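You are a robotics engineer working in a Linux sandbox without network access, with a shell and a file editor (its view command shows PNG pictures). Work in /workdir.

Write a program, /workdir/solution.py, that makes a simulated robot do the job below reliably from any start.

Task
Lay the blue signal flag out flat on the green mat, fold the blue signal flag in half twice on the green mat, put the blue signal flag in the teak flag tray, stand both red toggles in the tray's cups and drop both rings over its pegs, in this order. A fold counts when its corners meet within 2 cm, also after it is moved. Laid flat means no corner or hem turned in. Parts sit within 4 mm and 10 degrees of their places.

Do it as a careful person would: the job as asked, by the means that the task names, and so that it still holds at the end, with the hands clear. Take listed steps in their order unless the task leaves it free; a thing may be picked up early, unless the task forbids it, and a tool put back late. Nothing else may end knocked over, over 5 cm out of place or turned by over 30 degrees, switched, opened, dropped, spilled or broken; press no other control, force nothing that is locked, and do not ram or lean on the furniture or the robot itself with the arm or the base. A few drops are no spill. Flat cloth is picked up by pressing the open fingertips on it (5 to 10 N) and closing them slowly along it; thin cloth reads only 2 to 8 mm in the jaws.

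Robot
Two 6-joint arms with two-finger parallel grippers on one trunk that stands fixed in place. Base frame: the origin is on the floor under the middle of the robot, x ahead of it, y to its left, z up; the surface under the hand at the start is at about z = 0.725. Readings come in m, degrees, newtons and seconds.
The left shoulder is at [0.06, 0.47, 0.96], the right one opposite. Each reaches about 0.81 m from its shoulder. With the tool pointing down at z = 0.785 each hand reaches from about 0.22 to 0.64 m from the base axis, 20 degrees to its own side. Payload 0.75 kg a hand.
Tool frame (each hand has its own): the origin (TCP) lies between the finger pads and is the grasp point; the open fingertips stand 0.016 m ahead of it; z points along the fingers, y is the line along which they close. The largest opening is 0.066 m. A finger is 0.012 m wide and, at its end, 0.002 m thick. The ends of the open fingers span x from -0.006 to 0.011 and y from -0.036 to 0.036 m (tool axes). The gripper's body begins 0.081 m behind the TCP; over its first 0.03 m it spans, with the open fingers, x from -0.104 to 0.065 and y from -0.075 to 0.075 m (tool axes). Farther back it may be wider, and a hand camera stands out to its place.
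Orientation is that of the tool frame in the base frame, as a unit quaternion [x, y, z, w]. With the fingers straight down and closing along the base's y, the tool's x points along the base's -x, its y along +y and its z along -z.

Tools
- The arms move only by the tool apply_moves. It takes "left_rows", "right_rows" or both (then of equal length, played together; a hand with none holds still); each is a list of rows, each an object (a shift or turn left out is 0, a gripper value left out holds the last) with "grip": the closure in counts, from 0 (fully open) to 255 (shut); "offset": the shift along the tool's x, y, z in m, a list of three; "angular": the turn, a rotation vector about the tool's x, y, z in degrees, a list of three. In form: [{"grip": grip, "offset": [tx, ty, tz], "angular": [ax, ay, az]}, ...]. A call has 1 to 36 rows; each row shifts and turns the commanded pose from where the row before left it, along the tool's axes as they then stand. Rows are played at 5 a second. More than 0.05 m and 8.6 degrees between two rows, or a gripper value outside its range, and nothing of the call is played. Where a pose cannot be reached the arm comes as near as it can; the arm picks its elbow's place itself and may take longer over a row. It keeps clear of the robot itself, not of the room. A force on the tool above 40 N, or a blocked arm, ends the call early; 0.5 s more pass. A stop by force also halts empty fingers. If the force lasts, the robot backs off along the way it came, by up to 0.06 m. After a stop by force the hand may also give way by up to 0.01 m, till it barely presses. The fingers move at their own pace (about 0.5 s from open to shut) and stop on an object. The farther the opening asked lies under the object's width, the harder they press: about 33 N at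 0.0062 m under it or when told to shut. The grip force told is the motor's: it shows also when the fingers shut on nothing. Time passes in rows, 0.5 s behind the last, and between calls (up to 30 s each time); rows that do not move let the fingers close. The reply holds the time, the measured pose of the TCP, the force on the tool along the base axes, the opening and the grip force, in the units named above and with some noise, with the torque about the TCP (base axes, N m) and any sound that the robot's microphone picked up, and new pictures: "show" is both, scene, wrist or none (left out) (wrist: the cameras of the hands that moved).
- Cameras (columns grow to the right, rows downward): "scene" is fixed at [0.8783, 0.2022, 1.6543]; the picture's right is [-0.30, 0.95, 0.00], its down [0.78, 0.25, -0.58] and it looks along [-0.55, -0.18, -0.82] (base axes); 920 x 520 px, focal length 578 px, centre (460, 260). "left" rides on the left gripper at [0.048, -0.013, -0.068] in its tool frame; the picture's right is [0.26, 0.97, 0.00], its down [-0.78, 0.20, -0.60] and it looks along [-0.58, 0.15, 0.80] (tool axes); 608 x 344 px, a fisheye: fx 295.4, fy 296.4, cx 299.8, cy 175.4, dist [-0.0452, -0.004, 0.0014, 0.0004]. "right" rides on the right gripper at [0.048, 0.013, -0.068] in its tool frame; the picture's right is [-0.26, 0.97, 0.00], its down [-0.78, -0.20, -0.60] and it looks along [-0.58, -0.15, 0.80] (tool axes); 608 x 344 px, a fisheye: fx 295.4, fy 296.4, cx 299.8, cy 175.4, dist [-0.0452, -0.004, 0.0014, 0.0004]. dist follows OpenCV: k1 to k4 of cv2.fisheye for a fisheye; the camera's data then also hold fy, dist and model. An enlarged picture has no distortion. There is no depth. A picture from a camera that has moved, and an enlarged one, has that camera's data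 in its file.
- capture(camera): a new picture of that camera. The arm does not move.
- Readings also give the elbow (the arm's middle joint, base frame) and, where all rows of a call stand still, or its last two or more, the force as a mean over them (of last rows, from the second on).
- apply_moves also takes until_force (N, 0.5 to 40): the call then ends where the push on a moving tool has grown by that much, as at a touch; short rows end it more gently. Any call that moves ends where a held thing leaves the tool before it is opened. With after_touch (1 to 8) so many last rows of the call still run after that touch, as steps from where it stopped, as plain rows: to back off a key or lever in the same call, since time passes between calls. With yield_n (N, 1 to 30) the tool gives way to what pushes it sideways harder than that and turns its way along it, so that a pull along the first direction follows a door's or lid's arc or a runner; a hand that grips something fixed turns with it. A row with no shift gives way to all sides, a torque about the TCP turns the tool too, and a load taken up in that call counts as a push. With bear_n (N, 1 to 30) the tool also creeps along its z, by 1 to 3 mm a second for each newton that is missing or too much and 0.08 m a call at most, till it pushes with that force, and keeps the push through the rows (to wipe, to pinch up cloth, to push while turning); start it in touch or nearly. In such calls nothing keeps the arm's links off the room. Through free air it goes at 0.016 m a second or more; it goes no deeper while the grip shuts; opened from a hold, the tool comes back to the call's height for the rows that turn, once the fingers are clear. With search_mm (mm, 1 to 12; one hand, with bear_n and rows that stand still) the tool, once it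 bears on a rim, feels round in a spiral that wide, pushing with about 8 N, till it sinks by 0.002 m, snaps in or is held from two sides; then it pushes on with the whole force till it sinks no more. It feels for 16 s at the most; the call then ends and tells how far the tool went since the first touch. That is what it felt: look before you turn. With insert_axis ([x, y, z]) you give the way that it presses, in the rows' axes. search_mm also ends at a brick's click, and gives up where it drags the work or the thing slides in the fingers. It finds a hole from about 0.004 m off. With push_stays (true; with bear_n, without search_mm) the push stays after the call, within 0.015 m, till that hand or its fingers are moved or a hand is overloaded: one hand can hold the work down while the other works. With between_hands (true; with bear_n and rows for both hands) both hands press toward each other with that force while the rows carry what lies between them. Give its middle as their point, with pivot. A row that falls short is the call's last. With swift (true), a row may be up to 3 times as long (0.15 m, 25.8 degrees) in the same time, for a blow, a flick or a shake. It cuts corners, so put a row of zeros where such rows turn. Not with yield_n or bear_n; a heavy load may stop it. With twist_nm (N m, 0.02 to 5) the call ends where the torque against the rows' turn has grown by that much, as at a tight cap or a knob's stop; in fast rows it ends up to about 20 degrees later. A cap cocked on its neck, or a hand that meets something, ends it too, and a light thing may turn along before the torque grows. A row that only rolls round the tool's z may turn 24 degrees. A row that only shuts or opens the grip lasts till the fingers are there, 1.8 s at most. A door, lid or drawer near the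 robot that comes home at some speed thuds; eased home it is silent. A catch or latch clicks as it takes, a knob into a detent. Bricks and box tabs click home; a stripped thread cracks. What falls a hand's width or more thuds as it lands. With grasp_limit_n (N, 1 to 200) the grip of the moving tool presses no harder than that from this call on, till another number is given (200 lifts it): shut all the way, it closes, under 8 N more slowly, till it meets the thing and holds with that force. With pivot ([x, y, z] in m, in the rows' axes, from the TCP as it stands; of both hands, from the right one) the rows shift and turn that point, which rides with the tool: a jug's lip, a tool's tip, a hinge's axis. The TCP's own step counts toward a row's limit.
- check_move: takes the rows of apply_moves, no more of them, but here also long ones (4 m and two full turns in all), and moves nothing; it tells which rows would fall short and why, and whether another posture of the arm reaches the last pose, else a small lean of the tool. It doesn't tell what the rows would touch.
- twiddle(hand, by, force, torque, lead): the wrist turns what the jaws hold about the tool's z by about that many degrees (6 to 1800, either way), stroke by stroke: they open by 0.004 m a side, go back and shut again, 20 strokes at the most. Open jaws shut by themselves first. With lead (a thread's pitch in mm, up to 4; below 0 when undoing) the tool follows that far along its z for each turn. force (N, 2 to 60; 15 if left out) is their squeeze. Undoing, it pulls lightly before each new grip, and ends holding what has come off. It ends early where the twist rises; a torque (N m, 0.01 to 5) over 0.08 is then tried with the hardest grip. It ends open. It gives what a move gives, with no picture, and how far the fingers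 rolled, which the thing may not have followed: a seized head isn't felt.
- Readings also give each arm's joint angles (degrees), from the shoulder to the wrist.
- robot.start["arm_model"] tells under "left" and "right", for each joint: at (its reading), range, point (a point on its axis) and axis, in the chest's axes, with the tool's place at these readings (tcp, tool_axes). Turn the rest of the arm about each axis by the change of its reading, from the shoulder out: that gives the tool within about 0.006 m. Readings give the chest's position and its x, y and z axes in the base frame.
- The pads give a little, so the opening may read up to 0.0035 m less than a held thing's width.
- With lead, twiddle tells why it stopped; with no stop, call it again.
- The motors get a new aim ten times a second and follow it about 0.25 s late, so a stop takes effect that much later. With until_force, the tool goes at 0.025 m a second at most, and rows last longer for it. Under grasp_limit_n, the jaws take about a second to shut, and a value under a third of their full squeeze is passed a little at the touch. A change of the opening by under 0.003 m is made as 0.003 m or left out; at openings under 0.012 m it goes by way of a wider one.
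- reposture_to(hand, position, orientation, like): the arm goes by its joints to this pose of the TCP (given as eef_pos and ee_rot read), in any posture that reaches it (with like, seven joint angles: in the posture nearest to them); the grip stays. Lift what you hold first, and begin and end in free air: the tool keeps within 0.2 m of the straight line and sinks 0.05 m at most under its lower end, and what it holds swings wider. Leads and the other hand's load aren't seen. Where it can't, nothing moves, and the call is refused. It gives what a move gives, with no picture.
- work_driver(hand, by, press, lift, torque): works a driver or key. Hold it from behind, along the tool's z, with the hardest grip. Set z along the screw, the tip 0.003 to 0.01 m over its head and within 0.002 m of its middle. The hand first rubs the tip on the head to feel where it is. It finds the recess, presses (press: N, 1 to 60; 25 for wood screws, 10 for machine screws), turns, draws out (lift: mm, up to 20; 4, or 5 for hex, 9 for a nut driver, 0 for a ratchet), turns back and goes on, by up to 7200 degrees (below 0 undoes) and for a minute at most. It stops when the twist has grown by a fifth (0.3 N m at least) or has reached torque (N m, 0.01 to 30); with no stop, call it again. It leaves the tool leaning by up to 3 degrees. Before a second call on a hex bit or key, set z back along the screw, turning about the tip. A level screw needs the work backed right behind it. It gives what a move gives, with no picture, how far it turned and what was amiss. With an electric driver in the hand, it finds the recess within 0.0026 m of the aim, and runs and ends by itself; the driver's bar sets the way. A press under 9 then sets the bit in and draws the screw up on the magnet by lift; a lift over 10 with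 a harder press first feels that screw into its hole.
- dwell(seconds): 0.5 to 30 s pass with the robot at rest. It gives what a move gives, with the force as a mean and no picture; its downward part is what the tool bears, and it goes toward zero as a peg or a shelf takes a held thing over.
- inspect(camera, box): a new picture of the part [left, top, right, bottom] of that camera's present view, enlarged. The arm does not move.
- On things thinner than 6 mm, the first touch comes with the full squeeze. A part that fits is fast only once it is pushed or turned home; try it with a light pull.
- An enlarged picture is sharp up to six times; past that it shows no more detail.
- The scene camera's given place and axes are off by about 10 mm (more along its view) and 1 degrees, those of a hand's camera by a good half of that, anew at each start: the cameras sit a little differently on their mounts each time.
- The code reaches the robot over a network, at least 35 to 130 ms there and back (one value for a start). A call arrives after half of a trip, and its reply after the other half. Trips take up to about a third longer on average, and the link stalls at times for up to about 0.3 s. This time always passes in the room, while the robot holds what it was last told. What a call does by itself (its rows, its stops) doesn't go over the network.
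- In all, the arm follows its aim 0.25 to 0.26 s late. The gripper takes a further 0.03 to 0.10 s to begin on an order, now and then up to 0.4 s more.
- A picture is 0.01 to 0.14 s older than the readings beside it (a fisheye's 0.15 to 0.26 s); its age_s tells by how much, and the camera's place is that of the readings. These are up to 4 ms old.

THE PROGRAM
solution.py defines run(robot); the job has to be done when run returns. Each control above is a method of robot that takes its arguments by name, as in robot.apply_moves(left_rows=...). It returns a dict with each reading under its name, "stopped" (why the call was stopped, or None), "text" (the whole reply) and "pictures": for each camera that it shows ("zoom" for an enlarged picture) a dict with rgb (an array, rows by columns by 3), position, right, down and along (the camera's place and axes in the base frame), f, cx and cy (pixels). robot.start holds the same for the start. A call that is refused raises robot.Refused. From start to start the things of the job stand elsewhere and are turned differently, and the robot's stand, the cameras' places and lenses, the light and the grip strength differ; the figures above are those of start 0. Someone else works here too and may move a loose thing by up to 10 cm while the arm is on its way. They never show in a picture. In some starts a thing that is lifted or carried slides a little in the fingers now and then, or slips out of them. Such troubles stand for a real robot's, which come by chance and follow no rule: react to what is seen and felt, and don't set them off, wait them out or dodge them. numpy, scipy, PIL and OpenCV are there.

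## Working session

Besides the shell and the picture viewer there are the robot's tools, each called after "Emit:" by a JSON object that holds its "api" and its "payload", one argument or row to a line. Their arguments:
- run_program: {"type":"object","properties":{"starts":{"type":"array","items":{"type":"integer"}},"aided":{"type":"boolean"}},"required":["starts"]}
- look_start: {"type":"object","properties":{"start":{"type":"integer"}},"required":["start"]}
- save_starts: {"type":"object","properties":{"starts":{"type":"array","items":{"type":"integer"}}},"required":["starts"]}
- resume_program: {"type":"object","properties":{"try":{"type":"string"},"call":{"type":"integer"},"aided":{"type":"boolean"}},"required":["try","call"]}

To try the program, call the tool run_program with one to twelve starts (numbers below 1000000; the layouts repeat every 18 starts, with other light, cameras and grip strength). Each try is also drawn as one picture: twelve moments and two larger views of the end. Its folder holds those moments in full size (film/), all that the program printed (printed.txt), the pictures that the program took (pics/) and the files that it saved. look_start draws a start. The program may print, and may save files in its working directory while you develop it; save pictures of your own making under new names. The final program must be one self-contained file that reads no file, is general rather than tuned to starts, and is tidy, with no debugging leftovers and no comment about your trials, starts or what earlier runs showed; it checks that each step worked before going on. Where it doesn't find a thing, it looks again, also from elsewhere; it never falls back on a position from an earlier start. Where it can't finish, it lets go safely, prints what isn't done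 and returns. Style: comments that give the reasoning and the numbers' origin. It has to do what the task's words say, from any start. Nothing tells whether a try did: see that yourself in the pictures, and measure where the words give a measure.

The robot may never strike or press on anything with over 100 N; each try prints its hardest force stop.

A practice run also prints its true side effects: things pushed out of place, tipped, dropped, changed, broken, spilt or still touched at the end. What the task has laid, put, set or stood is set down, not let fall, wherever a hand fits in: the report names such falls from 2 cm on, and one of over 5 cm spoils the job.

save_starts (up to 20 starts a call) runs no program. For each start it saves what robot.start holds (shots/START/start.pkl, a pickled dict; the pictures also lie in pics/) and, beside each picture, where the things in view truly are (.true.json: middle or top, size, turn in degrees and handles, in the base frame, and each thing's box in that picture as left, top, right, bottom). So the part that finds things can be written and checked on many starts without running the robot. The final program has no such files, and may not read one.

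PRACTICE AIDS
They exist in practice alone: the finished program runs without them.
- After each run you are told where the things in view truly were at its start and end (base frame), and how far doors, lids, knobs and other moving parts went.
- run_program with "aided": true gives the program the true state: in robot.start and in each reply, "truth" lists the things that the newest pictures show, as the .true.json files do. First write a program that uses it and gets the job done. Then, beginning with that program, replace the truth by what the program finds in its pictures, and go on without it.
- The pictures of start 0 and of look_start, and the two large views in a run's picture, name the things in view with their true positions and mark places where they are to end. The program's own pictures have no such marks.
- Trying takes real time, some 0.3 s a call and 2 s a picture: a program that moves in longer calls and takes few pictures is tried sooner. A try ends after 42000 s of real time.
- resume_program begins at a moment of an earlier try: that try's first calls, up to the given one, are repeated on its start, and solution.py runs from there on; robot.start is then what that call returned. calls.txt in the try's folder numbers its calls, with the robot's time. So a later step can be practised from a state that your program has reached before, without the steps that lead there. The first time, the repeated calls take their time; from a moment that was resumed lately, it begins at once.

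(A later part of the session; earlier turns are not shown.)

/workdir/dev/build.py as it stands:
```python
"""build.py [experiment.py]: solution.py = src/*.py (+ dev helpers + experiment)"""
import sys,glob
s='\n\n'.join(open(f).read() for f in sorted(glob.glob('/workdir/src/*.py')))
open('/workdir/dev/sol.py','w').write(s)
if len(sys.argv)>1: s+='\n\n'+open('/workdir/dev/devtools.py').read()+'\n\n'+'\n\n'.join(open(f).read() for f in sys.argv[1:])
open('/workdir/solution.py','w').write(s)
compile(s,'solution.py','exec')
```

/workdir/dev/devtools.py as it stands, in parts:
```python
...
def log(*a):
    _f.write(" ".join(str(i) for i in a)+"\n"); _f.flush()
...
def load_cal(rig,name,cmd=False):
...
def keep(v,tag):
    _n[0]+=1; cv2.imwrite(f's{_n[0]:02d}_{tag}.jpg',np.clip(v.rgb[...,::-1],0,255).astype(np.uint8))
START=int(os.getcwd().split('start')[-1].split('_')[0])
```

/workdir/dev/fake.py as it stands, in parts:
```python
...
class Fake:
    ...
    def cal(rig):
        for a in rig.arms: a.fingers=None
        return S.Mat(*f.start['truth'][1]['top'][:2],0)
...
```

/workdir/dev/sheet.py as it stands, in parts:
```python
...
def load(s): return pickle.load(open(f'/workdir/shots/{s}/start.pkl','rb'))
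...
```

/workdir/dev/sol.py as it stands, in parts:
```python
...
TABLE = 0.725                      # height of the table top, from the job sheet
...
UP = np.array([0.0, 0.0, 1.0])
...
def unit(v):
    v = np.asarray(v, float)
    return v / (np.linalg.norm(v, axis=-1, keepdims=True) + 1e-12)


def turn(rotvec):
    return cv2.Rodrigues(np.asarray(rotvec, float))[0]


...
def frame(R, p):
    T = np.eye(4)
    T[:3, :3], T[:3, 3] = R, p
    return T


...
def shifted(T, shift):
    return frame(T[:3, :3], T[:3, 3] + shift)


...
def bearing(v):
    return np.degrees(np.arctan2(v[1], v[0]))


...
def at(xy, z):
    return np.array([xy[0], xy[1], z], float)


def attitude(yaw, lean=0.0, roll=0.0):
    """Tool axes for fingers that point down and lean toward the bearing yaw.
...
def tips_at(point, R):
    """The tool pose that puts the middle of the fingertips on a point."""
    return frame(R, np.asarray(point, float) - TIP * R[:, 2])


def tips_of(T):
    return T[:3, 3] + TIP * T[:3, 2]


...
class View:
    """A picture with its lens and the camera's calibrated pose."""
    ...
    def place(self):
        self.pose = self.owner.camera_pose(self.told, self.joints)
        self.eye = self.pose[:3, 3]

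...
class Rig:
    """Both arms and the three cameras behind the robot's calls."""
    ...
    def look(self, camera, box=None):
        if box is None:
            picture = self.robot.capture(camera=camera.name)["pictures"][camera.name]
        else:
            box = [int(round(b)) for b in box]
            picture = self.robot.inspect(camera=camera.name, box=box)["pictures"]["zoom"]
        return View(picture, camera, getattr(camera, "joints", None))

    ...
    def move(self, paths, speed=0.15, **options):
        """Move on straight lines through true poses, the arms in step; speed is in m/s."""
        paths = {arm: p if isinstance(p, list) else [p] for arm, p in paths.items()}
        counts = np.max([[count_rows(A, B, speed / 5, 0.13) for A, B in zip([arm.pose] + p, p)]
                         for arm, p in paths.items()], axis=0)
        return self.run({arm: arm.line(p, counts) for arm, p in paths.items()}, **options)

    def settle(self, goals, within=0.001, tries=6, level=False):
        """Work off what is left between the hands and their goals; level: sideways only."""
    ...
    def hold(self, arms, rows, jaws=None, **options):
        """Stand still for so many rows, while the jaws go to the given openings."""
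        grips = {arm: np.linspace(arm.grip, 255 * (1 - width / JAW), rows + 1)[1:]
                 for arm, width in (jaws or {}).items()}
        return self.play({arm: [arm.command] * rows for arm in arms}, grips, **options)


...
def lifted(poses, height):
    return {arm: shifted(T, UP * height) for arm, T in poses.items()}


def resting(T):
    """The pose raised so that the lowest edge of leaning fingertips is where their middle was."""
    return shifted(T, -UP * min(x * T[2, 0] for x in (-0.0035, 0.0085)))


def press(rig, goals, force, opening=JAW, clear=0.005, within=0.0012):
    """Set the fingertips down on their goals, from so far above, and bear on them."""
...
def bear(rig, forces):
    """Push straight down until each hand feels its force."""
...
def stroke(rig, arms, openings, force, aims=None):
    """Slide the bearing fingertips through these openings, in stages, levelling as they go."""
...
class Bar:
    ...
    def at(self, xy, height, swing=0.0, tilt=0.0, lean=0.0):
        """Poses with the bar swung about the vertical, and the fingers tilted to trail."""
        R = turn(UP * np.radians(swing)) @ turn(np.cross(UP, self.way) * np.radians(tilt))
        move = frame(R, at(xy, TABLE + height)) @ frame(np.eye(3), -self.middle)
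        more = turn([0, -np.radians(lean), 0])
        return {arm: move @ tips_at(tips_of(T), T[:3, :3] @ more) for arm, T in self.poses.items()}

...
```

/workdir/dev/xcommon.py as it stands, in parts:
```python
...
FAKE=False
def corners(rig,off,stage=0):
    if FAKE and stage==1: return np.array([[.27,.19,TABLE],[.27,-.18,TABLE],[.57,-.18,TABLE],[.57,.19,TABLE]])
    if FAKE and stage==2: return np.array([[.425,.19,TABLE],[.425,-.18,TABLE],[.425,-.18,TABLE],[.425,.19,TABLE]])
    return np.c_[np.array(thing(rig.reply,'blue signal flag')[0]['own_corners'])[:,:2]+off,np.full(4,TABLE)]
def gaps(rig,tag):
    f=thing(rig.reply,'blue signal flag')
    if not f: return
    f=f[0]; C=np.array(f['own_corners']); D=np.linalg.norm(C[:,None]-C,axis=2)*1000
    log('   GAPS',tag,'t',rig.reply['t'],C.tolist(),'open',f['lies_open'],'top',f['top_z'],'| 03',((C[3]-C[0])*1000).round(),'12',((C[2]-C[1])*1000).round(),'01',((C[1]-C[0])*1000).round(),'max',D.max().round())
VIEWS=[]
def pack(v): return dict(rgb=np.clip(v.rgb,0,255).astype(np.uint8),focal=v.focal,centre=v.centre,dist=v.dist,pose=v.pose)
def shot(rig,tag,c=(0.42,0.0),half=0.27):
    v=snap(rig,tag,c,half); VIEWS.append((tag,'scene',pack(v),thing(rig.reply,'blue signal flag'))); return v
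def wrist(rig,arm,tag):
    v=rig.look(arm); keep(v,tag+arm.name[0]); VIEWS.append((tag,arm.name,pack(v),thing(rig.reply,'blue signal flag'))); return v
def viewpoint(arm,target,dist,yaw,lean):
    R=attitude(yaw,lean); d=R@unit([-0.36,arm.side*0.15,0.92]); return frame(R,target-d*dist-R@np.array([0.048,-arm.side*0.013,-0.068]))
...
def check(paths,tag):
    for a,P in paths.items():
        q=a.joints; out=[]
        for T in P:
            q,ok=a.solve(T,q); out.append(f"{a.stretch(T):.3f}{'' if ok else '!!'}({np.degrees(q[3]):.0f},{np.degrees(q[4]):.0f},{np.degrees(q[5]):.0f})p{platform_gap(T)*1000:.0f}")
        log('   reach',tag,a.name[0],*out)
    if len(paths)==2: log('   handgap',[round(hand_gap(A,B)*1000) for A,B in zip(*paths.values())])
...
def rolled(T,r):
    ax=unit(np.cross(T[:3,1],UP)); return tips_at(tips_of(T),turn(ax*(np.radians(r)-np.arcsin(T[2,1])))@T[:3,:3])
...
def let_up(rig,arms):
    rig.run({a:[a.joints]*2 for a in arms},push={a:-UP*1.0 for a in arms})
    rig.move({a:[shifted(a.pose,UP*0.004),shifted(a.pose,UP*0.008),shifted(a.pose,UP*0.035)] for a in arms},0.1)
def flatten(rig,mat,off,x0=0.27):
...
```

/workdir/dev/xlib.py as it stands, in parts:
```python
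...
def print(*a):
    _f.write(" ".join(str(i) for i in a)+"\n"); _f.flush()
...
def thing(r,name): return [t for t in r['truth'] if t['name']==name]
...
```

```bash
cd /workdir; for d in runs/015_start*; do echo == $d; grep -E "mode|REL (shut|up|apex|laid|open|brush|rele|FOLD2|wipe|pat)|FOLD1" $d/log.txt | cut -c1-170; done | head -120
```

```text
== runs/015_start0
mode -10 35 35 1 open
   GAPS FOLD1 t 40.8 [[0.409, 0.206, 0.728], [0.396, -0.173, 0.725], [0.387, -0.174, 0.725], [0.398, 0.2, 0.736]] open 0.44 top 0.744 | 03 [-11.  -6.   8.] 12 [-9. -1.  0
   REL shut     tip [366. 193.   1.] x [402. 406. 394. 391.] y [ 203. -148. -150.  197.] z [26.  0.  0. 25.] MAX 354.0 open 0.42 top 0.751 w 0.0023 
   REL up       tip [366. 186.  37.] x [407. 408. 397. 395.] y [ 194. -145. -147.  187.] z [54.  0.  0. 58.] MAX 345.0 open 0.41 top 0.783 w 0.0019 
   REL apex     tip [367. 198. 170.] x [404. 415. 403. 394.] y [207.  22.  21. 199.] z [192.   0.   0. 191.] MAX 267.0 open 0.23 top 0.917 w 0.0019 
   REL laid     tip [369.  37.  10.] x [390. 415. 402. 395.] y [43. 22. 20. 37.] z [45.  0.  1. 33.] MAX 56.0 open 0.21 top 0.77 w 0.0019 
   REL FOLD2    tip [301. 249. 164.] x [395. 414. 402. 387.] y [-9. 22. 20. -4.] z [7. 0. 1. 2.] MAX 38.0 open 0.23 top 0.744 w 0.0657 
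   REL shut3    tip [342. -68.   3.] x [265. 254. 265. 276.] y [61. 25. 28. 56.] z [1. 0. 1. 1.] MAX 38.0 open 0.18 top 0.759 w 0.0023 
== runs/015_start108
mode 10 45 35 0.85 open
   GAPS FOLD1 t 38.5 [[0.376, 0.183, 0.727], [0.386, -0.195, 0.725], [0.4, -0.193, 0.725], [0.388, 0.18, 0.736]] open 0.43 top 0.741 | 03 [12. -3.  9.] 12 [14.  2.  0.] 0
   REL shut     tip [348. 144.   1.] x [376. 396. 410. 379.] y [ 165. -170. -167.  180.] z [ 0.  0.  0. 11.] MAX 351.0 open 0.39 top 0.743 w 0.002 
   REL up       tip [345. 140.  35.] x [374. 400. 414. 376.] y [ 156. -165. -161.  176.] z [22.  0.  0. 43.] MAX 345.0 open 0.38 top 0.776 w 0.0018 
   REL apex     tip [372. 193. 143.] x [401. 406. 420. 404.] y [209.  10.  13. 227.] z [130.   0.   0. 151.] MAX 264.0 open 0.24 top 0.883 w 0.0018 
   REL laid     tip [370.  58.  11.] x [399. 406. 419. 402.] y [76. 10. 12. 92.] z [ 5.  0.  0. 19.] MAX 84.0 open 0.19 top 0.756 w 0.0018 
   REL FOLD2    tip [303. 244. 161.] x [398. 406. 419. 408.] y [84. 10. 11. 92.] z [ 6.  0.  0. 15.] MAX 83.0 open 0.19 top 0.755 w 0.0658 
   REL shut3    tip [349. -23.   3.] x [301. 288. 276. 291.] y [ 59. 137. 135.  53.] z [ 6.  0.  0. 10.] MAX 85.0 open 0.19 top 0.746 w 0.0 
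== runs/015_start126
mode 10 45 60 1 brush
   GAPS FOLD1 t 36.5 [[0.394, 0.19, 0.727], [0.399, -0.188, 0.725], [0.41, -0.188, 0.725], [0.404, 0.186, 0.738]] open 0.46 top 0.746 | 03 [10. -4. 11.] 12 [11.  0.  0.] 
   REL shut     tip [337. 154.   2.] x [379. 403. 414. 387.] y [ 192. -161. -160.  199.] z [0. 0. 0. 4.] MAX 360.0 open 0.42 top 0.741 w 0.002 
   REL up       tip [339. 148.  35.] x [381. 405. 416. 386.] y [ 183. -157. -156.  194.] z [22.  0.  0. 33.] MAX 353.0 open 0.4 top 0.776 w 0.002 
   REL apex     tip [349. 196. 143.] x [394. 409. 420. 398.] y [229.  17.  17. 242.] z [129.   0.   0. 141.] MAX 266.0 open 0.25 top 0.883 w 0.002 
   REL laid     tip [350.  62.  10.] x [395. 407. 417. 402.] y [ 97.  16.  15. 105.] z [ 2.  0.  0. 10.] MAX 92.0 open 0.22 top 0.752 w 0.002 
   REL FOLD2    tip [302. 248. 161.] x [396. 407. 417. 402.] y [79.  5.  4. 84.] z [11.  0.  0. 17.] MAX 83.0 open 0.21 top 0.756 w 0.0348 
   REL shut3    tip [350. -30.   2.] x [300. 283. 273. 294.] y [ 59. 141. 141.  54.] z [2. 0. 0. 8.] MAX 90.0 open 0.21 top 0.754 w 0.0 
== runs/015_start144
mode 12 66 35 1 tilt
   GAPS FOLD1 t 38.9 [[0.393, 0.195, 0.728], [0.393, -0.183, 0.725], [0.398, -0.182, 0.725], [0.4, 0.186, 0.736]] open 0.43 top 0.744 | 03 [ 7. -9.  8.] 12 [5. 1. 0.] 01 
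   REL shut     tip [362. 141.   1.] x [379. 412. 416. 392.] y [ 176. -145. -143.  166.] z [13.  0.  0. 23.] MAX 323.0 open 0.36 top 0.75 w 0.0022 
   REL up       tip [362. 135.  34.] x [379. 414. 418. 393.] y [ 166. -140. -139.  168.] z [ 7.  0.  0. 21.] MAX 309.0 open 0.35 top 0.783 w 0.0022 
   REL apex     tip [389. 191. 121.] x [406. 422. 426. 420.] y [221.   3.   3. 222.] z [ 94.   0.   0. 106.] MAX 243.0 open 0.25 top 0.869 w 0.0022 
   REL laid     tip [387.  71.   8.] x [409. 420. 422. 419.] y [108.   3.   1. 105.] z [13.  0.  0. 14.] MAX 109.0 open 0.2 top 0.757 w 0.0022 
   REL FOLD2    tip [301. 252. 164.] x [410. 409. 411. 422.] y [ 70. -33. -36.  65.] z [14.  0.  0. 14.] MAX 107.0 open 0.2 top 0.759 w 0.0302 
   REL shut3    tip [359. -58.   0.] x [309. 305. 302. 294.] y [ 53. 157. 160.  62.] z [ 6.  0.  0. 14.] MAX 107.0 open 0.2 top 0.744 w 0.0 
== runs/015_start162
mode 12 66 60 0.85 brush
   GAPS FOLD1 t 38.3 [[0.397, 0.192, 0.727], [0.396, -0.187, 0.725], [0.404, -0.183, 0.725], [0.404, 0.182, 0.737]] open 0.44 top 0.744 | 03 [  7. -10.  10.] 12 [8. 4. 0.
   REL shut     tip [340. 140.   2.] x [341. 401. 411. 366.] y [ 193. -147. -141.  196.] z [21.  0.  0. 20.] MAX 346.0 open 0.38 top 0.76 w 0.0018 
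   REL up       tip [339. 131.  34.] x [344. 403. 413. 377.] y [ 196. -145. -140.  185.] z [ 3.  0.  0. 30.] MAX 346.0 open 0.38 top 0.788 w 0.0018 
   REL apex     tip [374. 190. 121.] x [420. 434. 445. 423.] y [200.  15.   7. 234.] z [ 82.   0.   0. 119.] MAX 257.0 open 0.29 top 0.871 w 0.0018 
   REL laid     tip [378.  79.  11.] x [429. 434. 445. 419.] y [151.  14.   5. 129.] z [11.  0.  0. 21.] MAX 147.0 open 0.24 top 0.777 w 0.0018 
   REL FOLD2    tip [301. 249. 163.] x [427. 434. 445. 422.] y [143.  14.   4. 107.] z [ 6.  0.  0. 36.] MAX 140.0 open 0.24 top 0.774 w 0.0348 
   REL shut3    tip [376.  -4.   0.] x [325. 318. 308. 338.] y [ 81. 211. 220. 123.] z [ 6.  0.  0. 14.] MAX 140.0 open 0.23 top 0.771 w 0.0 
== runs/015_start18
mode -10 35 60 0.85 brush
   GAPS FOLD1 t 37.5 [[0.393, 0.191, 0.728], [0.398, -0.188, 0.725], [0.406, -0.187, 0.725], [0.399, 0.188, 0.737]] open 0.44 top 0.737 | 03 [ 6. -3.  9.] 12 [8. 1. 0.] 0
   REL shut     tip [338. 180.   2.] x [388. 405. 413. 395.] y [ 202. -164. -163.  199.] z [20.  0.  0. 29.] MAX 367.0 open 0.42 top 0.754 w 0.0018 
   REL up       tip [336. 176.  37.] x [389. 407. 415. 397.] y [ 199. -159. -159.  167.] z [40.  0.  0. 52.] MAX 361.0 open 0.42 top 0.778 w 0.0017 
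   REL apex     tip [340. 194. 172.] x [390. 400. 407. 401.] y [221.  16.  17. 188.] z [184.   0.   0. 183.] MAX 276.0 open 0.24 top 0.919 w 0.0017 
   REL laid     tip [340.  30.   9.] x [381. 400. 407. 389.] y [13. 12. 11.  5.] z [29.  0.  1.  8.] MAX 38.0 open 0.22 top 0.757 w 0.0017 
   REL FOLD2    tip [303. 247. 163.] x [389. 400. 407. 399.] y [ 5. 12. 11.  3.] z [9. 0. 1. 0.] MAX 21.0 open 0.22 top 0.745 w 0.0349 
   REL shut3    tip [344. -69.   2.] x [270. 269. 261. 266.] y [50. 49. 47. 55.] z [13.  0.  0.  0.] MAX 16.0 open 0.18 top 0.753 w 0.0024 
== runs/015_start180
mode -25 50 35 1 tilt
   GAPS FOLD1 t 34.5 [[0.396, 0.195, 0.729], [0.386, -0.183, 0.725], [0.402, -0.183, 0.725], [0.406, 0.191, 0.739]] open 0.45 top 0.739 | 03 [10. -4. 10.] 12 [16.  0.  0.
   REL shut     tip [364. 192.   1.] x [385. 403. 418. 393.] y [ 210. -153. -151.  204.] z [17.  0.  0. 32.] MAX 364.0 open 0.43 top 0.757 w 0.0016 
   REL up       tip [365. 185.  36.] x [387. 405. 420. 394.] y [ 218. -149. -148.  196.] z [16.  0.  0. 67.] MAX 368.0 open 0.42 top 0.792 w 0.0016 
   REL apex     tip [411. 196. 172.] x [367. 445. 459. 443.] y [267.  16.  15. 188.] z [ 23.   0.   0. 195.] MAX 269.0 open 0.28 top 0.92 w 0.0016 
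   REL laid     tip [405.  56.   5.] x [428. 447. 461. 434.] y [190.  14.  13.  57.] z [15.  0.  0. 35.] MAX 181.0 open 0.25 top 0.76 w 0.0016 
   REL FOLD2    tip [305. 248. 168.] x [433. 449. 464. 435.] y [146. -31. -31.  27.] z [17.  0.  0. 40.] MAX 180.0 open 0.25 top 0.765 w 0.0297 
   REL shut3    tip [387. -46.   2.] x [397. 289. 276. 332.] y [-45.  80.  71.  40.] z [11.  0.  0. 41.] MAX 168.0 open 0.24 top 0.766 w 0.0019 
== runs/015_start198
mode -25 45 45 0.92 brush
   GAPS FOLD1 t 40.6 [[0.405, 0.202, 0.728], [0.371, -0.159, 0.725], [0.374, -0.171, 0.726], [0.394, 0.199, 0.741]] open 0.41 top 0.745 | 03 [-11.  -3.  13.] 12 [  3. -12
   REL shut     tip [354. 204.   2.] x [401. 380. 384. 390.] y [ 222. -131. -144.  221.] z [20.  0.  1. 19.] MAX 367.0 open 0.39 top 0.745 w 0.0016 
   REL up       tip [349. 200.  35.] x [399. 382. 386. 388.] y [ 228. -129. -141.  207.] z [18.  0.  1. 53.] MAX 370.0 open 0.4 top 0.778 w 0.0016 
   REL apex     tip [358. 194. 179.] x [443. 407. 412. 386.] y [279.  25.   9. 217.] z [ 84.   0.   0. 197.] MAX 288.0 open 0.26 top 0.922 w 0.0016 
   REL laid     tip [360.  29.  10.] x [465. 407. 412. 398.] y [100.  25.   9.  28.] z [ 0.  0.  1. 29.] MAX 105.0 open 0.23 top 0.765 w 0.0016 
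   REL FOLD2    tip [301. 245. 161.] x [465. 407. 412. 392.] y [ 74.   4. -12. -18.] z [ 0.  0.  1. 28.] MAX 121.0 open 0.23 top 0.763 w 0.0347 
   REL shut3    tip [362. -62.   2.] x [259. 307. 300. 323.] y [ -4.  69.  85. 103.] z [ 0.  0.  1. 21.] MAX 126.0 open 0.2 top 0.755 w 0.0016 
== runs/015_start36
mode -10 45 35 0.85 tilt
   GAPS FOLD1 t 39.6 [[0.401, 0.187, 0.727], [0.401, -0.191, 0.725], [0.404, -0.189, 0.725], [0.401, 0.184, 0.736]] open 0.43 top 0.741 | 03 [ 0. -3.  9.] 12 [3. 2. 0.] 0
   REL shut     tip [369. 171.   2.] x [390. 408. 412. 390.] y [ 173. -161. -159.  167.] z [27.  0.  0. 36.] MAX 336.0 open 0.4 top 0.761 w 0.0017 
   REL up       tip [368. 167.  36.] x [391. 410. 413. 389.] y [ 171. -158. -155.  162.] z [60.  0.  0. 70.] MAX 335.0 open 0.39 top 0.795 w 0.0017 
   REL apex     tip [394. 194. 163.] x [416. 419. 422. 414.] y [195.   6.   7. 189.] z [187.   0.   0. 197.] MAX 269.0 open 0.23 top 0.922 w 0.0017 
   REL laid     tip [383.  58.   8.] x [402. 404. 407. 402.] y [47. -0. -0. 39.] z [33.  0.  0. 38.] MAX 58.0 open 0.22 top 0.763 w 0.0017 
   REL FOLD2    tip [303. 248. 163.] x [403. 402. 405. 403.] y [ -0. -31. -32.  -9.] z [24.  0.  0. 16.] MAX 40.0 open 0.22 top 0.754 w 0.0304 
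   REL shut3    tip [347. -96.   3.] x [274. 271. 268. 273.] y [ 2. 25. 24.  6.] z [4. 0. 0. 2.] MAX 24.0 open 0.16 top 0.755 w 0.0023 
== runs/015_start54
mode -10 45 60 1 open
   GAPS FOLD1 t 36.3 [[0.387, 0.19, 0.728], [0.392, -0.188, 0.725], [0.399, -0.189, 0.725], [0.398, 0.181, 0.74]] open 0.44 top 0.743 | 03 [11. -9. 12.] 12 [ 7. -1.  0.] 
   REL shut     tip [328. 166.   1.] x [373. 397. 404. 390.] y [ 190. -162. -163.  185.] z [33.  0.  0. 40.] MAX 356.0 open 0.41 top 0.765 w 0.0052 
   REL up       tip [328. 161.  37.] x [383. 397. 404. 396.] y [ 180. -159. -160.  158.] z [56.  0.  0. 70.] MAX 345.0 open 0.4 top 0.795 w 0.0015 
   REL apex     tip [339. 198. 163.] x [385. 401. 408. 397.] y [225.  19.  18. 169.] z [189.   0.   0. 178.] MAX 281.0 open 0.24 top 0.917 w 0.0015 
   REL laid     tip [343.  43.  10.] x [357. 404. 411. 363.] y [55. 18. 17. 22.] z [61.  0.  1.  1.] MAX 89.0 open 0.21 top 0.786 w 0.0015 
   REL FOLD2    tip [301. 247. 161.] x [364. 404. 411. 366.] y [101.  18.  17.  21.] z [41.  0.  0.  1.] MAX 105.0 open 0.21 top 0.768 w 0.0655 
   REL shut3    tip [332. -35.   3.] x [300. 255. 249. 284.] y [ 34. 126. 128. 124.] z [18.  0.  0.  1.] MAX 108.0 open 0.2 top 0.766 w 0.0 
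== runs/015_start72
mode 8 30 35 1 brush
   GAPS FOLD1 t 37.0 [[0.396, 0.194, 0.727], [0.4, -0.185, 0.725], [0.393, -0.187, 0.725], [0.394, 0.186, 0.736]] open 0.42 top 0.746 | 03 [-2. -8.  9.] 12 [-7. -2.  0.] 
   REL shut     tip [363. 165.   2.] x [365. 411. 400. 384.] y [ 198. -157. -161.  192.] z [7. 0. 0. 2.] MAX 361.0 open 0.38 top 0.75 w 0.0019 
   REL up       tip [362. 156.  36.] x [365. 413. 402. 383.] y [ 203. -154. -159.  183.] z [ 8.  0.  0. 29.] MAX 364.0 open 0.38 top 0.776 w 0.0015 
   REL apex     tip [411. 191. 158.] x [474. 453. 442. 430.] y [255.  19.   4. 215.] z [ 64.   0.   0. 144.] MAX 261.0 open 0.26 top 0.893 w 0.0015 
   REL laid     tip [414.  39.  12.] x [474. 453. 443. 429.] y [113.  20.   5.  44.] z [0. 0. 0. 8.] MAX 112.0 open 0.23 top 0.766 w 0.0015 
   REL FOLD2    tip [302. 249. 165.] x [478. 454. 444. 434.] y [121.  23.   9.  46.] z [0. 0. 0. 6.] MAX 117.0 open 0.24 top 0.765 w 0.0346 
   REL shut3    tip [399. -24.   2.] x [306. 332. 341. 358.] y [ 38. 123. 141. 114.] z [0. 0. 0. 4.] MAX 109.0 open 0.23 top 0.751 w 0.0015 
== runs/015_start90
mode 8 30 60 0.85 tilt
   GAPS FOLD1 t 37.6 [[0.405, 0.215, 0.728], [0.384, -0.163, 0.725], [0.384, -0.16, 0.726], [0.399, 0.21, 0.741]] open 0.42 top 0.748 | 03 [-6. -5. 13.] 12 [0. 3. 1.] 01 
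   REL shut     tip [342. 191.   1.] x [388. 398. 398. 379.] y [ 233. -139. -136.  229.] z [17.  0.  1. 14.] MAX 373.0 open 0.38 top 0.747 w 0.0019 
   REL up       tip [340. 182.  35.] x [389. 401. 401. 382.] y [ 237. -136. -133.  218.] z [15.  0.  1. 35.] MAX 373.0 open 0.38 top 0.776 w 0.0019 
   REL apex     tip [383. 192. 160.] x [423. 451. 449. 410.] y [291.  17.  12. 236.] z [106.   0.   0. 158.] MAX 300.0 open 0.26 top 0.898 w 0.0019 
   REL laid     tip [388.  58.   9.] x [456. 451. 449. 424.] y [78. 17. 12. 93.] z [ 0.  0.  0. 24.] MAX 88.0 open 0.22 top 0.77 w 0.0019 
   REL FOLD2    tip [301. 247. 164.] x [453. 446. 443. 423.] y [ 42. -17. -22.  63.] z [ 1.  0.  0. 32.] MAX 93.0 open 0.21 top 0.773 w 0.0298 
   REL shut3    tip [388. -58.   1.] x [309. 298. 299. 356.] y [24. 83. 88. 17.] z [0. 0. 0. 5.] MAX 91.0 open 0.21 top 0.769 w 0.0 
```

```bash
cd /workdir; cat > solution.py <<'E'
import time,datetime,os
def run(robot):
    t=time.time()
    robot.dwell(seconds=3)
    print('wall',t%10000,time.time()%10000,os.getcwd())
E
```

```text
(no output)
```

Emit:
{"api": "run_program", "payload": {
  "starts": [0],
  "aided": true
}}

```text
start 0: the program ran to its end; ended at 4 s after 1 calls; force stops 0; side effects: none; picture: runs/018_start0/film.png
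truly, at the start (base frame, m): blue signal flag middle [0.416, 0.02, 0.732], its own corners [[0.277, 0.141, 0.725], [0.268, -0.113, 0.736], [0.568, -0.105, 0.725], [0.572, 0.09, 0.727]], 63% lying open; green mat top [0.415, 0.005, 0.725], turned -90.0 degrees; teak flag tray inside top [0.408, -0.359, 0.731], turned -66.0 degrees; teak flag tray middle [0.385, -0.369, 0.741], turned -66.0 degrees; flag toggle middle [0.268, 0.445, 0.747], turned 27.0 degrees; halyard ring middle [0.282, 0.4, 0.735], turned -65.0 degrees; flag toggle middle [0.329, 0.341, 0.756], turned -42.0 degrees; halyard ring middle [0.374, 0.336, 0.737], turned -177.0 degrees; toggle board middle [0.314, 0.325, 0.733], turned -98.0 degrees
truly, at the end (base frame, m): blue signal flag middle [0.416, 0.02, 0.732], its own corners [[0.277, 0.141, 0.725], [0.268, -0.113, 0.736], [0.568, -0.105, 0.725], [0.572, 0.09, 0.727]], 63% lying open; green mat top [0.415, 0.005, 0.725], turned -90.0 degrees; teak flag tray inside top [0.408, -0.359, 0.731], turned -66.0 degrees; teak flag tray middle [0.385, -0.369, 0.741], turned -66.0 degrees; flag toggle middle [0.268, 0.445, 0.747], turned 27.0 degrees; halyard ring middle [0.282, 0.4, 0.735], turned -65.0 degrees; flag toggle middle [0.329, 0.341, 0.756], turned -42.0 degrees; halyard ring middle [0.374, 0.336, 0.737], turned -177.0 degrees; toggle board middle [0.314, 0.325, 0.733], turned -98.0 degrees
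wall 5717.5455894470215 5727.626699447632 /workdir/runs/018_start0
```

Emit:
{"api": "run_program", "payload": {
  "starts": [18],
  "aided": true
}}

```text
start 18: the program ran to its end; ended at 4 s after 1 calls; force stops 0; side effects: none; picture: runs/019_start18/film.png
truly, at the start (base frame, m): blue signal flag middle [0.416, 0.02, 0.732], its own corners [[0.277, 0.141, 0.725], [0.268, -0.113, 0.736], [0.568, -0.105, 0.725], [0.572, 0.09, 0.727]], 63% lying open; green mat top [0.415, 0.005, 0.725], turned -90.0 degrees; teak flag tray inside top [0.408, -0.359, 0.731], turned -66.0 degrees; teak flag tray middle [0.385, -0.369, 0.741], turned -66.0 degrees; flag toggle middle [0.268, 0.445, 0.747], turned 27.0 degrees; halyard ring middle [0.282, 0.4, 0.735], turned -65.0 degrees; flag toggle middle [0.329, 0.341, 0.756], turned -42.0 degrees; halyard ring middle [0.374, 0.336, 0.737], turned -177.0 degrees; toggle board middle [0.314, 0.325, 0.733], turned -98.0 degrees
truly, at the end (base frame, m): blue signal flag middle [0.416, 0.02, 0.732], its own corners [[0.277, 0.141, 0.725], [0.268, -0.113, 0.736], [0.568, -0.105, 0.725], [0.572, 0.09, 0.727]], 63% lying open; green mat top [0.415, 0.005, 0.725], turned -90.0 degrees; teak flag tray inside top [0.408, -0.359, 0.731], turned -66.0 degrees; teak flag tray middle [0.385, -0.369, 0.741], turned -66.0 degrees; flag toggle middle [0.268, 0.445, 0.747], turned 27.0 degrees; halyard ring middle [0.282, 0.4, 0.735], turned -65.0 degrees; flag toggle middle [0.329, 0.341, 0.756], turned -42.0 degrees; halyard ring middle [0.374, 0.336, 0.737], turned -177.0 degrees; toggle board middle [0.314, 0.325, 0.733], turned -98.0 degrees
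wall 5820.263538837433 5830.658995628357 /workdir/runs/019_start18
```

```bash
cd /workdir; cat dev/fake.py; cat > dev/x15.py <<'E'
X=np.array([1.,0,0]); Y=np.array([0,1.,0])
def zoom(rig,arm,tag,box=(160,50,460,260)):
    v=rig.look(arm,box); keep(v,tag+arm.name[0]); VIEWS.append((tag,arm.name+'z',pack(v),thing(rig.reply,'blue signal flag')))
def tr(rig,tag,off,arms):
    f=thing(rig.reply,'blue signal flag')
    if not f: return
    f=f[0]; C=(np.array(f['own_corners'])+np.r_[off,0]-UP*TABLE)*1000; D=np.linalg.norm(C[:,None]-C,axis=2)
    log(f"   REL {tag:8s} t{rig.reply['t']:.0f}",*[f"{a.name[0]}{((tips_of(a.pose)-UP*TABLE)*1000).round().astype(int).tolist()}w{a.width*1000:.1f}" for a in arms],'C',*[c.round().astype(int).tolist() for c in C],f"d03 {D[0,3]:.0f} d12 {D[1,2]:.0f} MAX {D.max():.0f} open",f['lies_open'],'top',f['top_z'],(rig.reply['stopped'] or '')[:40])
def true3(rig,off): return np.array(thing(rig.reply,'blue signal flag')[0]['own_corners'])+np.r_[off,0]
def set_down(rig,G,outs,w,F,dip):
    aims={a:-dip/w*np.sign(T[:3,1]@outs[a]) for a,T in G.items()}
    press(rig,{a:rolled(T,np.degrees(aims[a])) for a,T in G.items()},F,opening=w,clear=0.014)
    return aims
def scoop(rig,G,outs,w,F,dip,off,tag,pics):
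    aims=set_down(rig,G,outs,w,F,dip); arms=list(G); tr(rig,tag+'down',off,arms)
    for i,x in enumerate(np.arange(w,0.0115,-0.006)):
        stroke(rig,arms,[[x]],F,aims)
        if i: tr(rig,tag+f'w{x*1000:.0f}',off,arms)
        if pics and i!=1: zoom(rig,arms[0],tag+f'w{x*1000:.0f}')
    stroke(rig,arms,[[0,0]],F,aims); tr(rig,tag+'shut',off,arms)
    for a in arms: zoom(rig,a,tag+'shut')
def tilted(R,way,deg): return turn(np.cross(UP,way)*np.radians(deg))@R
def let_go(rig,E,way,a,kind,off,tag):
    arms=list(E); tl=abs(E[arms[0]][2,1])
    w={'A':0.022,'B':0.012,'C':0.034}[kind]
    def back(T): y=T[:3,1]*np.sign(T[2,1]+1e-9); return shifted(T,y*w/2) if abs(T[2,1])>0.1 else T
    E={k:back(T) for k,T in E.items()}
    rig.move(E,0.04,jaws={k:w for k in arms},rest=1); tr(rig,tag+'open',off,arms); zoom(rig,arms[0],tag+'open')
    if kind=='C': rig.move({k:shifted(T,-T[:3,2]*0.05) for k,T in E.items()},0.07)
    else: rig.move({k:[shifted(T,way*(a+w*0.6)),shifted(T,way*(a+w*0.6)+UP*0.04)] for k,T in E.items()},0.05)
    tr(rig,tag+'free',off,arms)
def pat(rig,G,F=3):
    rig.move(lifted(G,0.04),0.15,jaws={a:0.006 for a in G}); rig.move(lifted({a:resting(T) for a,T in G.items()},0.001),0.05,free=False); bear(rig,{a:F for a in G}); let_up(rig,list(G))
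def run2(robot):
    rig=Rig(robot); L,R=rig.arms; both=[L,R]
    mat=load_cal(rig,f'/workdir/runs/010_start{START}/cal.pkl'); rig.scene_view=View(robot.start['pictures']['scene'],rig.scene)
    off=mat.place[:2]-thing(robot.start,'green mat')[0]['top'][:2]; my=mat.place[1]
    #   a along dip lean hend rel short
    P1=[(25,8,.5,10,6,'A',0),(25,15,.2,0,12,'B',0),(32,8,.5,0,6,'C','on'),(32,15,.8,10,12,'A',0),(18,8,.5,10,12,'C',0),(18,15,.5,0,6,'B','stop'),
        (25,25,.8,10,20,'B',0),(25,8,.8,0,20,'C',0),(32,25,.2,10,6,'B','on'),(25,15,.5,20,6,'A',0),(38,10,.5,10,12,'A',0),(22,10,1.1,10,12,'B','stop')][V%12]
    P2=[(28,8,1.2,10,8,'A'),(28,8,1.2,0,14,'B'),(28,16,1.8,10,8,'C'),(35,8,1.2,10,14,'A'),(22,8,1.2,10,14,'B'),(35,16,0.7,0,8,'A'),
        (28,16,1.2,0,20,'C'),(22,16,1.8,0,8,'A'),(35,8,1.8,0,20,'B'),(28,8,0.7,10,8,'B'),(28,25,1.2,10,14,'A'),(35,16,1.5,20,14,'C')][V%12]
    log('mode',P1,P2)
    flatten(rig,mat,off,0.262)
    a,along,dip,lean,hend,kind,short=P1; a/=1000; along/=1000; dip/=1000; hend/=1000; F=10
    for attempt in range(2):
        C=corners(rig,off,1); u=unit(C[3]-C[2]); out=np.cross(u,UP); w=a+0.009
        G={L:tips_at(C[3]-along*u-(a-w/2)*out,attitude(bearing(-u),lean)),R:tips_at(C[2]+along*u-(a-w/2)*out,attitude(bearing(u),lean))}
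        check({k:[T] for k,T in G.items()},'pick')
        scoop(rig,G,{L:out,R:out},w,F,dip,off,'1',attempt==0)
        rig.move({k:shifted(T,UP*0.04-out*0.012) for k,T in G.items()},0.08); tr(rig,'1up',off,both); zoom(rig,L,'1up'); zoom(rig,R,'1up')
        if FAKE or min(L.width,R.width)>0.0008: break
        rig.move(lifted(G,0.008),0.08); rig.hold(both,2,jaws={L:w,R:w}); rig.move({k:[shifted(T,out*0.03+UP*0.008),shifted(T,out*0.03+UP*0.04)] if False else shifted(T,UP*0.04) for k,T in G.items()},0.1); tr(rig,'1retry',off,both); a=max(a+0.005,0.03); dip=0.0005
    r=0.142-a; tilt=30
    def goal():
        C=corners(rig,off,1); u=unit(C[0]-C[1]); out=np.cross(u,UP)
        return {L:C[0]-along*u,R:C[1]+along*u},out,{L:attitude(bearing(-u),lean),R:attitude(bearing(u),lean)}
    def arc(deg):
        c,out,Rs=goal(); b=np.radians(deg); q=r*(1-0.13*abs(np.sin(2*b)))
        return {k:tips_at(c[k]+out*(0.140-q*np.sin(b))+UP*(q*np.cos(b)+0.008),tilted(Rs[k],-out,tilt*np.clip((deg+45)/90,0,1))) for k in both}
    def path(ps): return {k:[p[k] for p in ps] for k in ps[0]}
    rig.move(path([arc(-45),arc(-20),arc(0)]),0.1); tr(rig,'1apex',off,both)
    Pa=path([arc(25),arc(50),arc(68)]); check(Pa,'arc'); rig.move(Pa,0.08); tr(rig,'1at68',off,both); wrist(rig,L,'1at68'); wrist(rig,R,'1at68')
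    c,out,Rs=goal(); d=a+0.003+0.2*hend+(0.016 if short else 0)
    E={k:tips_at(c[k]+out*d+UP*hend,tilted(Rs[k],-out,tilt)) for k in both}; check({k:[T] for k,T in E.items()},'end')
    rig.move(E,0.04); rig.settle(E,0.002,2); tr(rig,'1laid',off,both); zoom(rig,L,'1laid'); zoom(rig,R,'1laid')
    let_go(rig,E,-out,a,kind,off,'1')
    def survey(tag,arms=both):
        c,out,Rs=goal(); rig.move({k:viewpoint(k,c[k]+out*0.01,0.15,-k.side*90,0) for k in arms},0.2); tr(rig,tag,off,arms)
        for k in arms: wrist(rig,k,tag)
    survey('1see'); shot(rig,'1see')
    C=corners(rig,off,2); c,out,Rs=goal()
    if FAKE or true3(rig,off)[2:,2].max()>TABLE+0.006:
        pat(rig,{L:tips_at(C[3]+out*0.006-Y*0.006,attitude(-90,0)),R:tips_at(C[2]+out*0.006+Y*0.006,attitude(90,0))}); tr(rig,'1pat',off,both)
    if short:
        C=corners(rig,off,2); gap={L:(C[3]-C[0])@out,R:(C[2]-C[1])@out}; log('gaps',gap.values())
        e=0.004 if short=='on' else -0.004; w=0.036
        G={k:tips_at(c[k]+out*(e+w/2)-k.side*Y*(0.014-along),attitude(-k.side*90+bearing(out),0)) for k in both}
        aims=set_down(rig,G,{L:-out,R:-out},w,8,0.0005 if short=='on' else 0.001); tr(rig,'msdown',off,both); zoom(rig,L,'msdown'); zoom(rig,R,'msdown')
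        for x in (0.036,0.030,0.024)+((0.018,) if e<0 else ()): stroke(rig,both,[[x]],8,aims); tr(rig,f'ms{x}',off,both)
        zoom(rig,L,'ms'); zoom(rig,R,'ms'); let_up(rig,both); survey('mssee')
    gaps(rig,'FOLD1')
    # fold 2
    a,along,dip,lean,hend,kind=P2; a/=1000; along/=1000; dip/=1000; hend/=1000; F=12
    rig.move({R:frame(attitude(75,35),[0.33,-0.2,0.86])},0.2)
    for attempt in range(2):
        C=corners(rig,off,2) if not FAKE else np.array([[.28,.19,TABLE],[.28,-.18,TABLE],[.28,-.18,TABLE],[.28,.19,TABLE]])
        u=unit(C[0]+C[3]-C[1]-C[2]); a0=np.cross(u,UP); hem=sorted([C[0]@u,C[3]@u]); w=a+0.008+min(hem[1]-hem[0],0.01)
        T=tips_at(u*(hem[0]-a+w/2)+a0*(max(C[0]@a0,C[3]@a0)+along)+UP*TABLE,attitude(bearing(a0),lean))
        rig.move({L:shifted(T,UP*0.07)},0.2)
        scoop(rig,{L:T},{L:u},w,F,dip,off,'2',attempt==0)
        rig.move({L:shifted(T,UP*0.05-u*0.012)},0.08); tr(rig,'2up',off,[L]); wrist(rig,L,'2up'); wrist(rig,R,'2up')
        if FAKE or true3(rig,off)[[0,3],2].min()>TABLE+0.04: break
        rig.move({L:shifted(T,UP*0.008)},0.08); rig.hold([L],2,jaws={L:w+0.015}); rig.move({L:shifted(T,UP*0.05)},0.1); tr(rig,'2retry',off,[L]); a=0.033; dip=0.0012
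    r=0.180-a; yo=-0.005; Xp=tips_of(T)[0]; R0=attitude(0,lean); tilt=25
    def P(y,h,t=0): return tips_at([Xp,y,TABLE+h],tilted(R0,-Y,t))
    def low(): C=corners(rig,off,2); return (C[1]+C[2])/2 if not FAKE else at((0.28,yo),TABLE)
    rig.move({L:P(0.20,r+0.02)},0.1)
    rig.move({L:P(0.20+np.clip(yo-low()[1],0,0.12),r+0.02)},0.1); tr(rig,'2drag',off,[L])
    def aim():
        if FAKE: return 0.29
        C=true3(rig,off); return low()[0]+np.clip(tips_of(L.pose)[0]-(C[0,0]+C[3,0])/2,0,0.03)
    yf=low()[1]+0.177; Xp=aim()
    def arc2(deg): b=np.radians(deg); q=r*(1-0.13*np.sin(2*b)); return P(yf-q*np.sin(b),q*np.cos(b)+0.012,tilt*min(1,(deg+20)/70))
    rig.move({L:arc2(0),R:frame(attitude(75,30),[0.30,-0.27,0.86])},0.1); tr(rig,'2apex',off,[L]); wrist(rig,R,'2apex')
    Pa={L:[arc2(d) for d in (25,50,72)]}; check(Pa,'arc2'); rig.move(Pa,0.08); tr(rig,'2at72',off,[L]); wrist(rig,L,'2at72'); wrist(rig,R,'2at72')
    Xp=aim(); E={L:P(low()[1]+a+0.004+0.2*hend,hend,tilt)}; check({L:[E[L]]},'end2')
    rig.move(E,0.04); rig.settle(E,0.002,2); tr(rig,'2laid',off,[L]); zoom(rig,L,'2laid'); wrist(rig,R,'2laid')
    let_go(rig,E,-Y,a,kind,off,'2')
    rig.move({L:viewpoint(L,low(),0.15,0,0)},0.2); tr(rig,'2see',off,[L]); wrist(rig,L,'2see'); wrist(rig,R,'2see'); shot(rig,'2see')
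    if not FAKE and true3(rig,off)[:,2].max()>TABLE+0.008:
        C=true3(rig,off); c=C[np.argmax(C[:,2])]; pat(rig,{L:tips_at(at(c+[0.006,0.004,0],TABLE+0.002),attitude(0,5))}); tr(rig,'2pat',off,[L])
        rig.move({L:viewpoint(L,low(),0.15,0,0)},0.2); wrist(rig,L,'2pat')
    tr(rig,'FOLD2',off,[L])
E
python3 dev/build.py dev/xcommon.py dev/x15.py; for s in 0 36 198 162; do python3 dev/fake.py $s 2>&1 | tail -3; grep -E "reach|handgap" /tmp/fake_start$s/log.txt | tail -12; done
```

```text
"""A kinematic stand-in for syntax/reach checks: replays pictures, moves perfectly."""
import pickle,sys,os,numpy as np,json
from scipy.spatial.transform import Rotation as Rot
class Fake:
    class Refused(Exception): pass
    def __init__(s,start):
        s.start=pickle.load(open(f'/workdir/shots/{start}/start.pkl','rb')); s.start['truth']=json.load(open(f'/workdir/shots/{start}/pics/000_scene.true.json'))['things']; s.r=dict(s.start)
    def apply_moves(s,**k):
        r=dict(s.r)
        for h in('left','right'):
            p=np.array(r[h+'_eef_pos']);R=Rot.from_quat(r[h+'_ee_rot']);rows=k.get(h+'_rows',[]); assert len(rows)<=36
            for w in rows:
                assert np.linalg.norm(w['offset'])<=0.05*(3 if k.get('swift') else 1) and np.linalg.norm(w['angular'])<=8.6*(3 if k.get('swift') else 1) and 0<=w.get('grip',0)<=255,w
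                p=p+R.apply(w['offset']);R=R*Rot.from_rotvec(w['angular'],degrees=True); r['t']+=0.2/len([x for x in k if x.endswith('rows')])
                a=s.arms[h]; q,ok=a.solve(s.S.frame(R.as_matrix(),p),np.radians(r[h+'_joint angles'])[a.real]); 
                if not ok: print('unreachable',h,p)
                J=np.zeros(7);J[a.real]=np.degrees(q);r[h+'_joint angles']=J
                if 'grip' in w: r[h+'_grip_width']=0.066*(1-w['grip']/255)
            r[h+'_eef_pos']=p;r[h+'_ee_rot']=R.as_quat(); r[h+'_ft_force']=[0,0,s.arms[h].felt]
        r['t']+=0.5; s.r=r; return r
    def capture(s,camera): return s.r
    def inspect(s,camera,box): return {'pictures':{'zoom':s.start['pictures'][camera]}}
if __name__=='__main__':
    st=int(sys.argv[1]); d=f'/tmp/fake_start{st}'; os.makedirs(d,exist_ok=True); os.chdir(d); sys.path.insert(0,'/workdir')
    import solution as S
    f=Fake(st%18); f.S=S; f.arms={h:S.Arm(h,f.start) for h in('left','right')}
    for a in f.arms.values(): a.felt=0
    S.STIFFNESS=S.STIFFNESS*1e4; S.STICTION=S.STICTION*1e-3; S.bear=lambda *a:None
    def cal(rig):
        for a in rig.arms: a.fingers=None
        return S.Mat(*f.start['truth'][1]['top'][:2],0)
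    S.FAKE=True; S.calibrate=cal; S.load_cal=lambda rig,*a,**k: cal(rig); S.run(f); print('t',f.r['t'])
t 62.80000000000041
   reach pick l 0.562(10,61,-68)p306
   reach pick r 0.566(10,62,-67)p306
   handgap [176]
   reach arc l 0.340(-27,23,-21)p70 0.301(-69,20,28)p28 0.289(-85,20,47)p6
   reach arc r 0.348(-27,24,-20)p70 0.310(-67,21,26)p28 0.298(-81,21,44)p6
   handgap [176, 176, 176]
   reach end l 0.287(-105,22,71)p-6
   reach end r 0.296(-101,22,68)p-6
   handgap [176]
   reach arc2 l 0.469(-16,74,70)p85 0.529(-18,87,71)p39 0.556(-18,88,71)p29
   reach end2 l 0.566(-18,86,72)p29
t 69.60000000000043
   reach pick l 0.576(-0,70,-60)p303
   reach pick r 0.581(-0,72,-59)p303
   handgap [134]
   reach arc l 0.369(-32,36,-13)p72 0.334(-54,32,16)p33 0.324(-61,31,26)p13
   reach arc r 0.377(-32,37,-13)p72 0.343(-53,33,15)p33 0.333(-59,32,25)p13
   handgap [134, 134, 134]
   reach end l 0.329(-71,28,37)p18
   reach end r 0.338(-69,28,35)p18
   handgap [134]
   reach arc2 l 0.469(-16,74,70)p85 0.529(-18,87,71)p39 0.556(-18,88,71)p29
   reach end2 l 0.566(-18,86,72)p29
t 70.90000000000045
   reach pick l 0.564(10,62,-68)p308
   reach pick r 0.568(10,63,-67)p308
   handgap [172]
   reach arc l 0.341(-27,24,-21)p70 0.302(-68,20,27)p28 0.290(-83,20,46)p4
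   reach arc r 0.349(-27,25,-20)p70 0.310(-66,21,26)p28 0.299(-80,21,44)p4
   handgap [172, 172, 172]
   reach end l 0.295(-102,20,66)p8
   reach end r 0.304(-98,20,62)p8
   handgap [172]
   reach arc2 l 0.447(-26,69,78)p66 0.507(-27,80,77)p23 0.534(-27,81,77)p13
   reach end2 l 0.543(-27,79,78)p13
t 62.400000000000404
   reach pick l 0.550(22,55,-78)p306
   reach pick r 0.554(22,56,-77)p306
   handgap [209]
   reach arc l 0.320(-5,11,-45)p71 0.279(-118,11,72)p28 0.267(-134,16,92)p6
   reach arc r 0.327(-8,11,-41)p71 0.288(-112,11,67)p28 0.276(-129,16,88)p6
   handgap [209, 209, 209]
   reach end l 0.266(-147,24,108)p-6
   reach end r 0.274(-144,23,106)p-6
   handgap [209]
   reach arc2 l 0.469(-16,74,70)p85 0.529(-18,87,71)p39 0.556(-18,88,71)p29
   reach end2 l 0.566(-18,86,72)p29
```

```bash
cd /workdir; sed -i 's/flatten(rig,mat,off,0.262)/flatten(rig,mat,off,0.272)/; s/r=0.142-a; tilt=30/r=0.142-a; tilt=25/; s/(25,15,.5,20,6,/(25,15,.5,5,6,/' dev/x15.py; python3 dev/build.py dev/xcommon.py dev/x15.py; for s in 0 36 72; do python3 dev/fake.py $s 2>&1 | tail -3; grep -E "reach" /tmp/fake_start$s/log.txt | tail -8; done; python3 -c "
import pickle;d=pickle.load(open('shots/0/start.pkl','rb'));print(d['arm_model']['left']['range'])"
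```

```text
t 62.2000000000004
   reach pick l 0.562(10,61,-68)p306
   reach pick r 0.566(10,62,-67)p306
   reach arc l 0.350(-16,26,-32)p76 0.311(-48,18,6)p35 0.298(-65,16,26)p13
   reach arc r 0.357(-16,27,-30)p76 0.319(-47,19,5)p35 0.307(-62,17,24)p13
   reach end l 0.294(-94,16,58)p-0
   reach end r 0.303(-89,16,54)p-0
   reach arc2 l 0.469(-16,74,70)p85 0.529(-18,87,71)p39 0.556(-18,88,71)p29
   reach end2 l 0.566(-18,86,72)p29
t 69.00000000000043
   reach pick l 0.576(-0,70,-60)p303
   reach pick r 0.581(-0,72,-59)p303
   reach arc l 0.378(-25,38,-21)p78 0.344(-42,32,2)p39 0.332(-48,29,12)p19
   reach arc r 0.386(-25,39,-21)p78 0.352(-41,33,2)p39 0.341(-47,30,11)p19
   reach end l 0.337(-58,25,23)p24
   reach end r 0.345(-56,26,21)p24
   reach arc2 l 0.469(-16,74,70)p85 0.529(-18,87,71)p39 0.556(-18,88,71)p29
   reach end2 l 0.566(-18,86,72)p29
t 59.60000000000038
   reach pick l 0.565(10,62,-68)p310
   reach pick r 0.569(10,63,-67)p310
   reach arc l 0.349(-16,27,-32)p75 0.309(-47,19,5)p33 0.295(-65,17,27)p10
   reach arc r 0.357(-16,28,-30)p75 0.317(-46,20,5)p33 0.304(-62,18,25)p10
   reach end l 0.290(-91,16,56)p-6
   reach end r 0.299(-86,16,51)p-6
   reach arc2 l 0.472(-16,75,69)p90 0.533(-18,88,70)p43 0.561(-18,89,71)p29
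   reach end2 l 0.570(-18,88,72)p29
[[-175.0, 175.0], [-104.0, 70.0], [0.0, 0.0], [2.0, 178.0], [-175.0, 175.0], [-105.0, 126.0], [-175.0, 175.0]]
```

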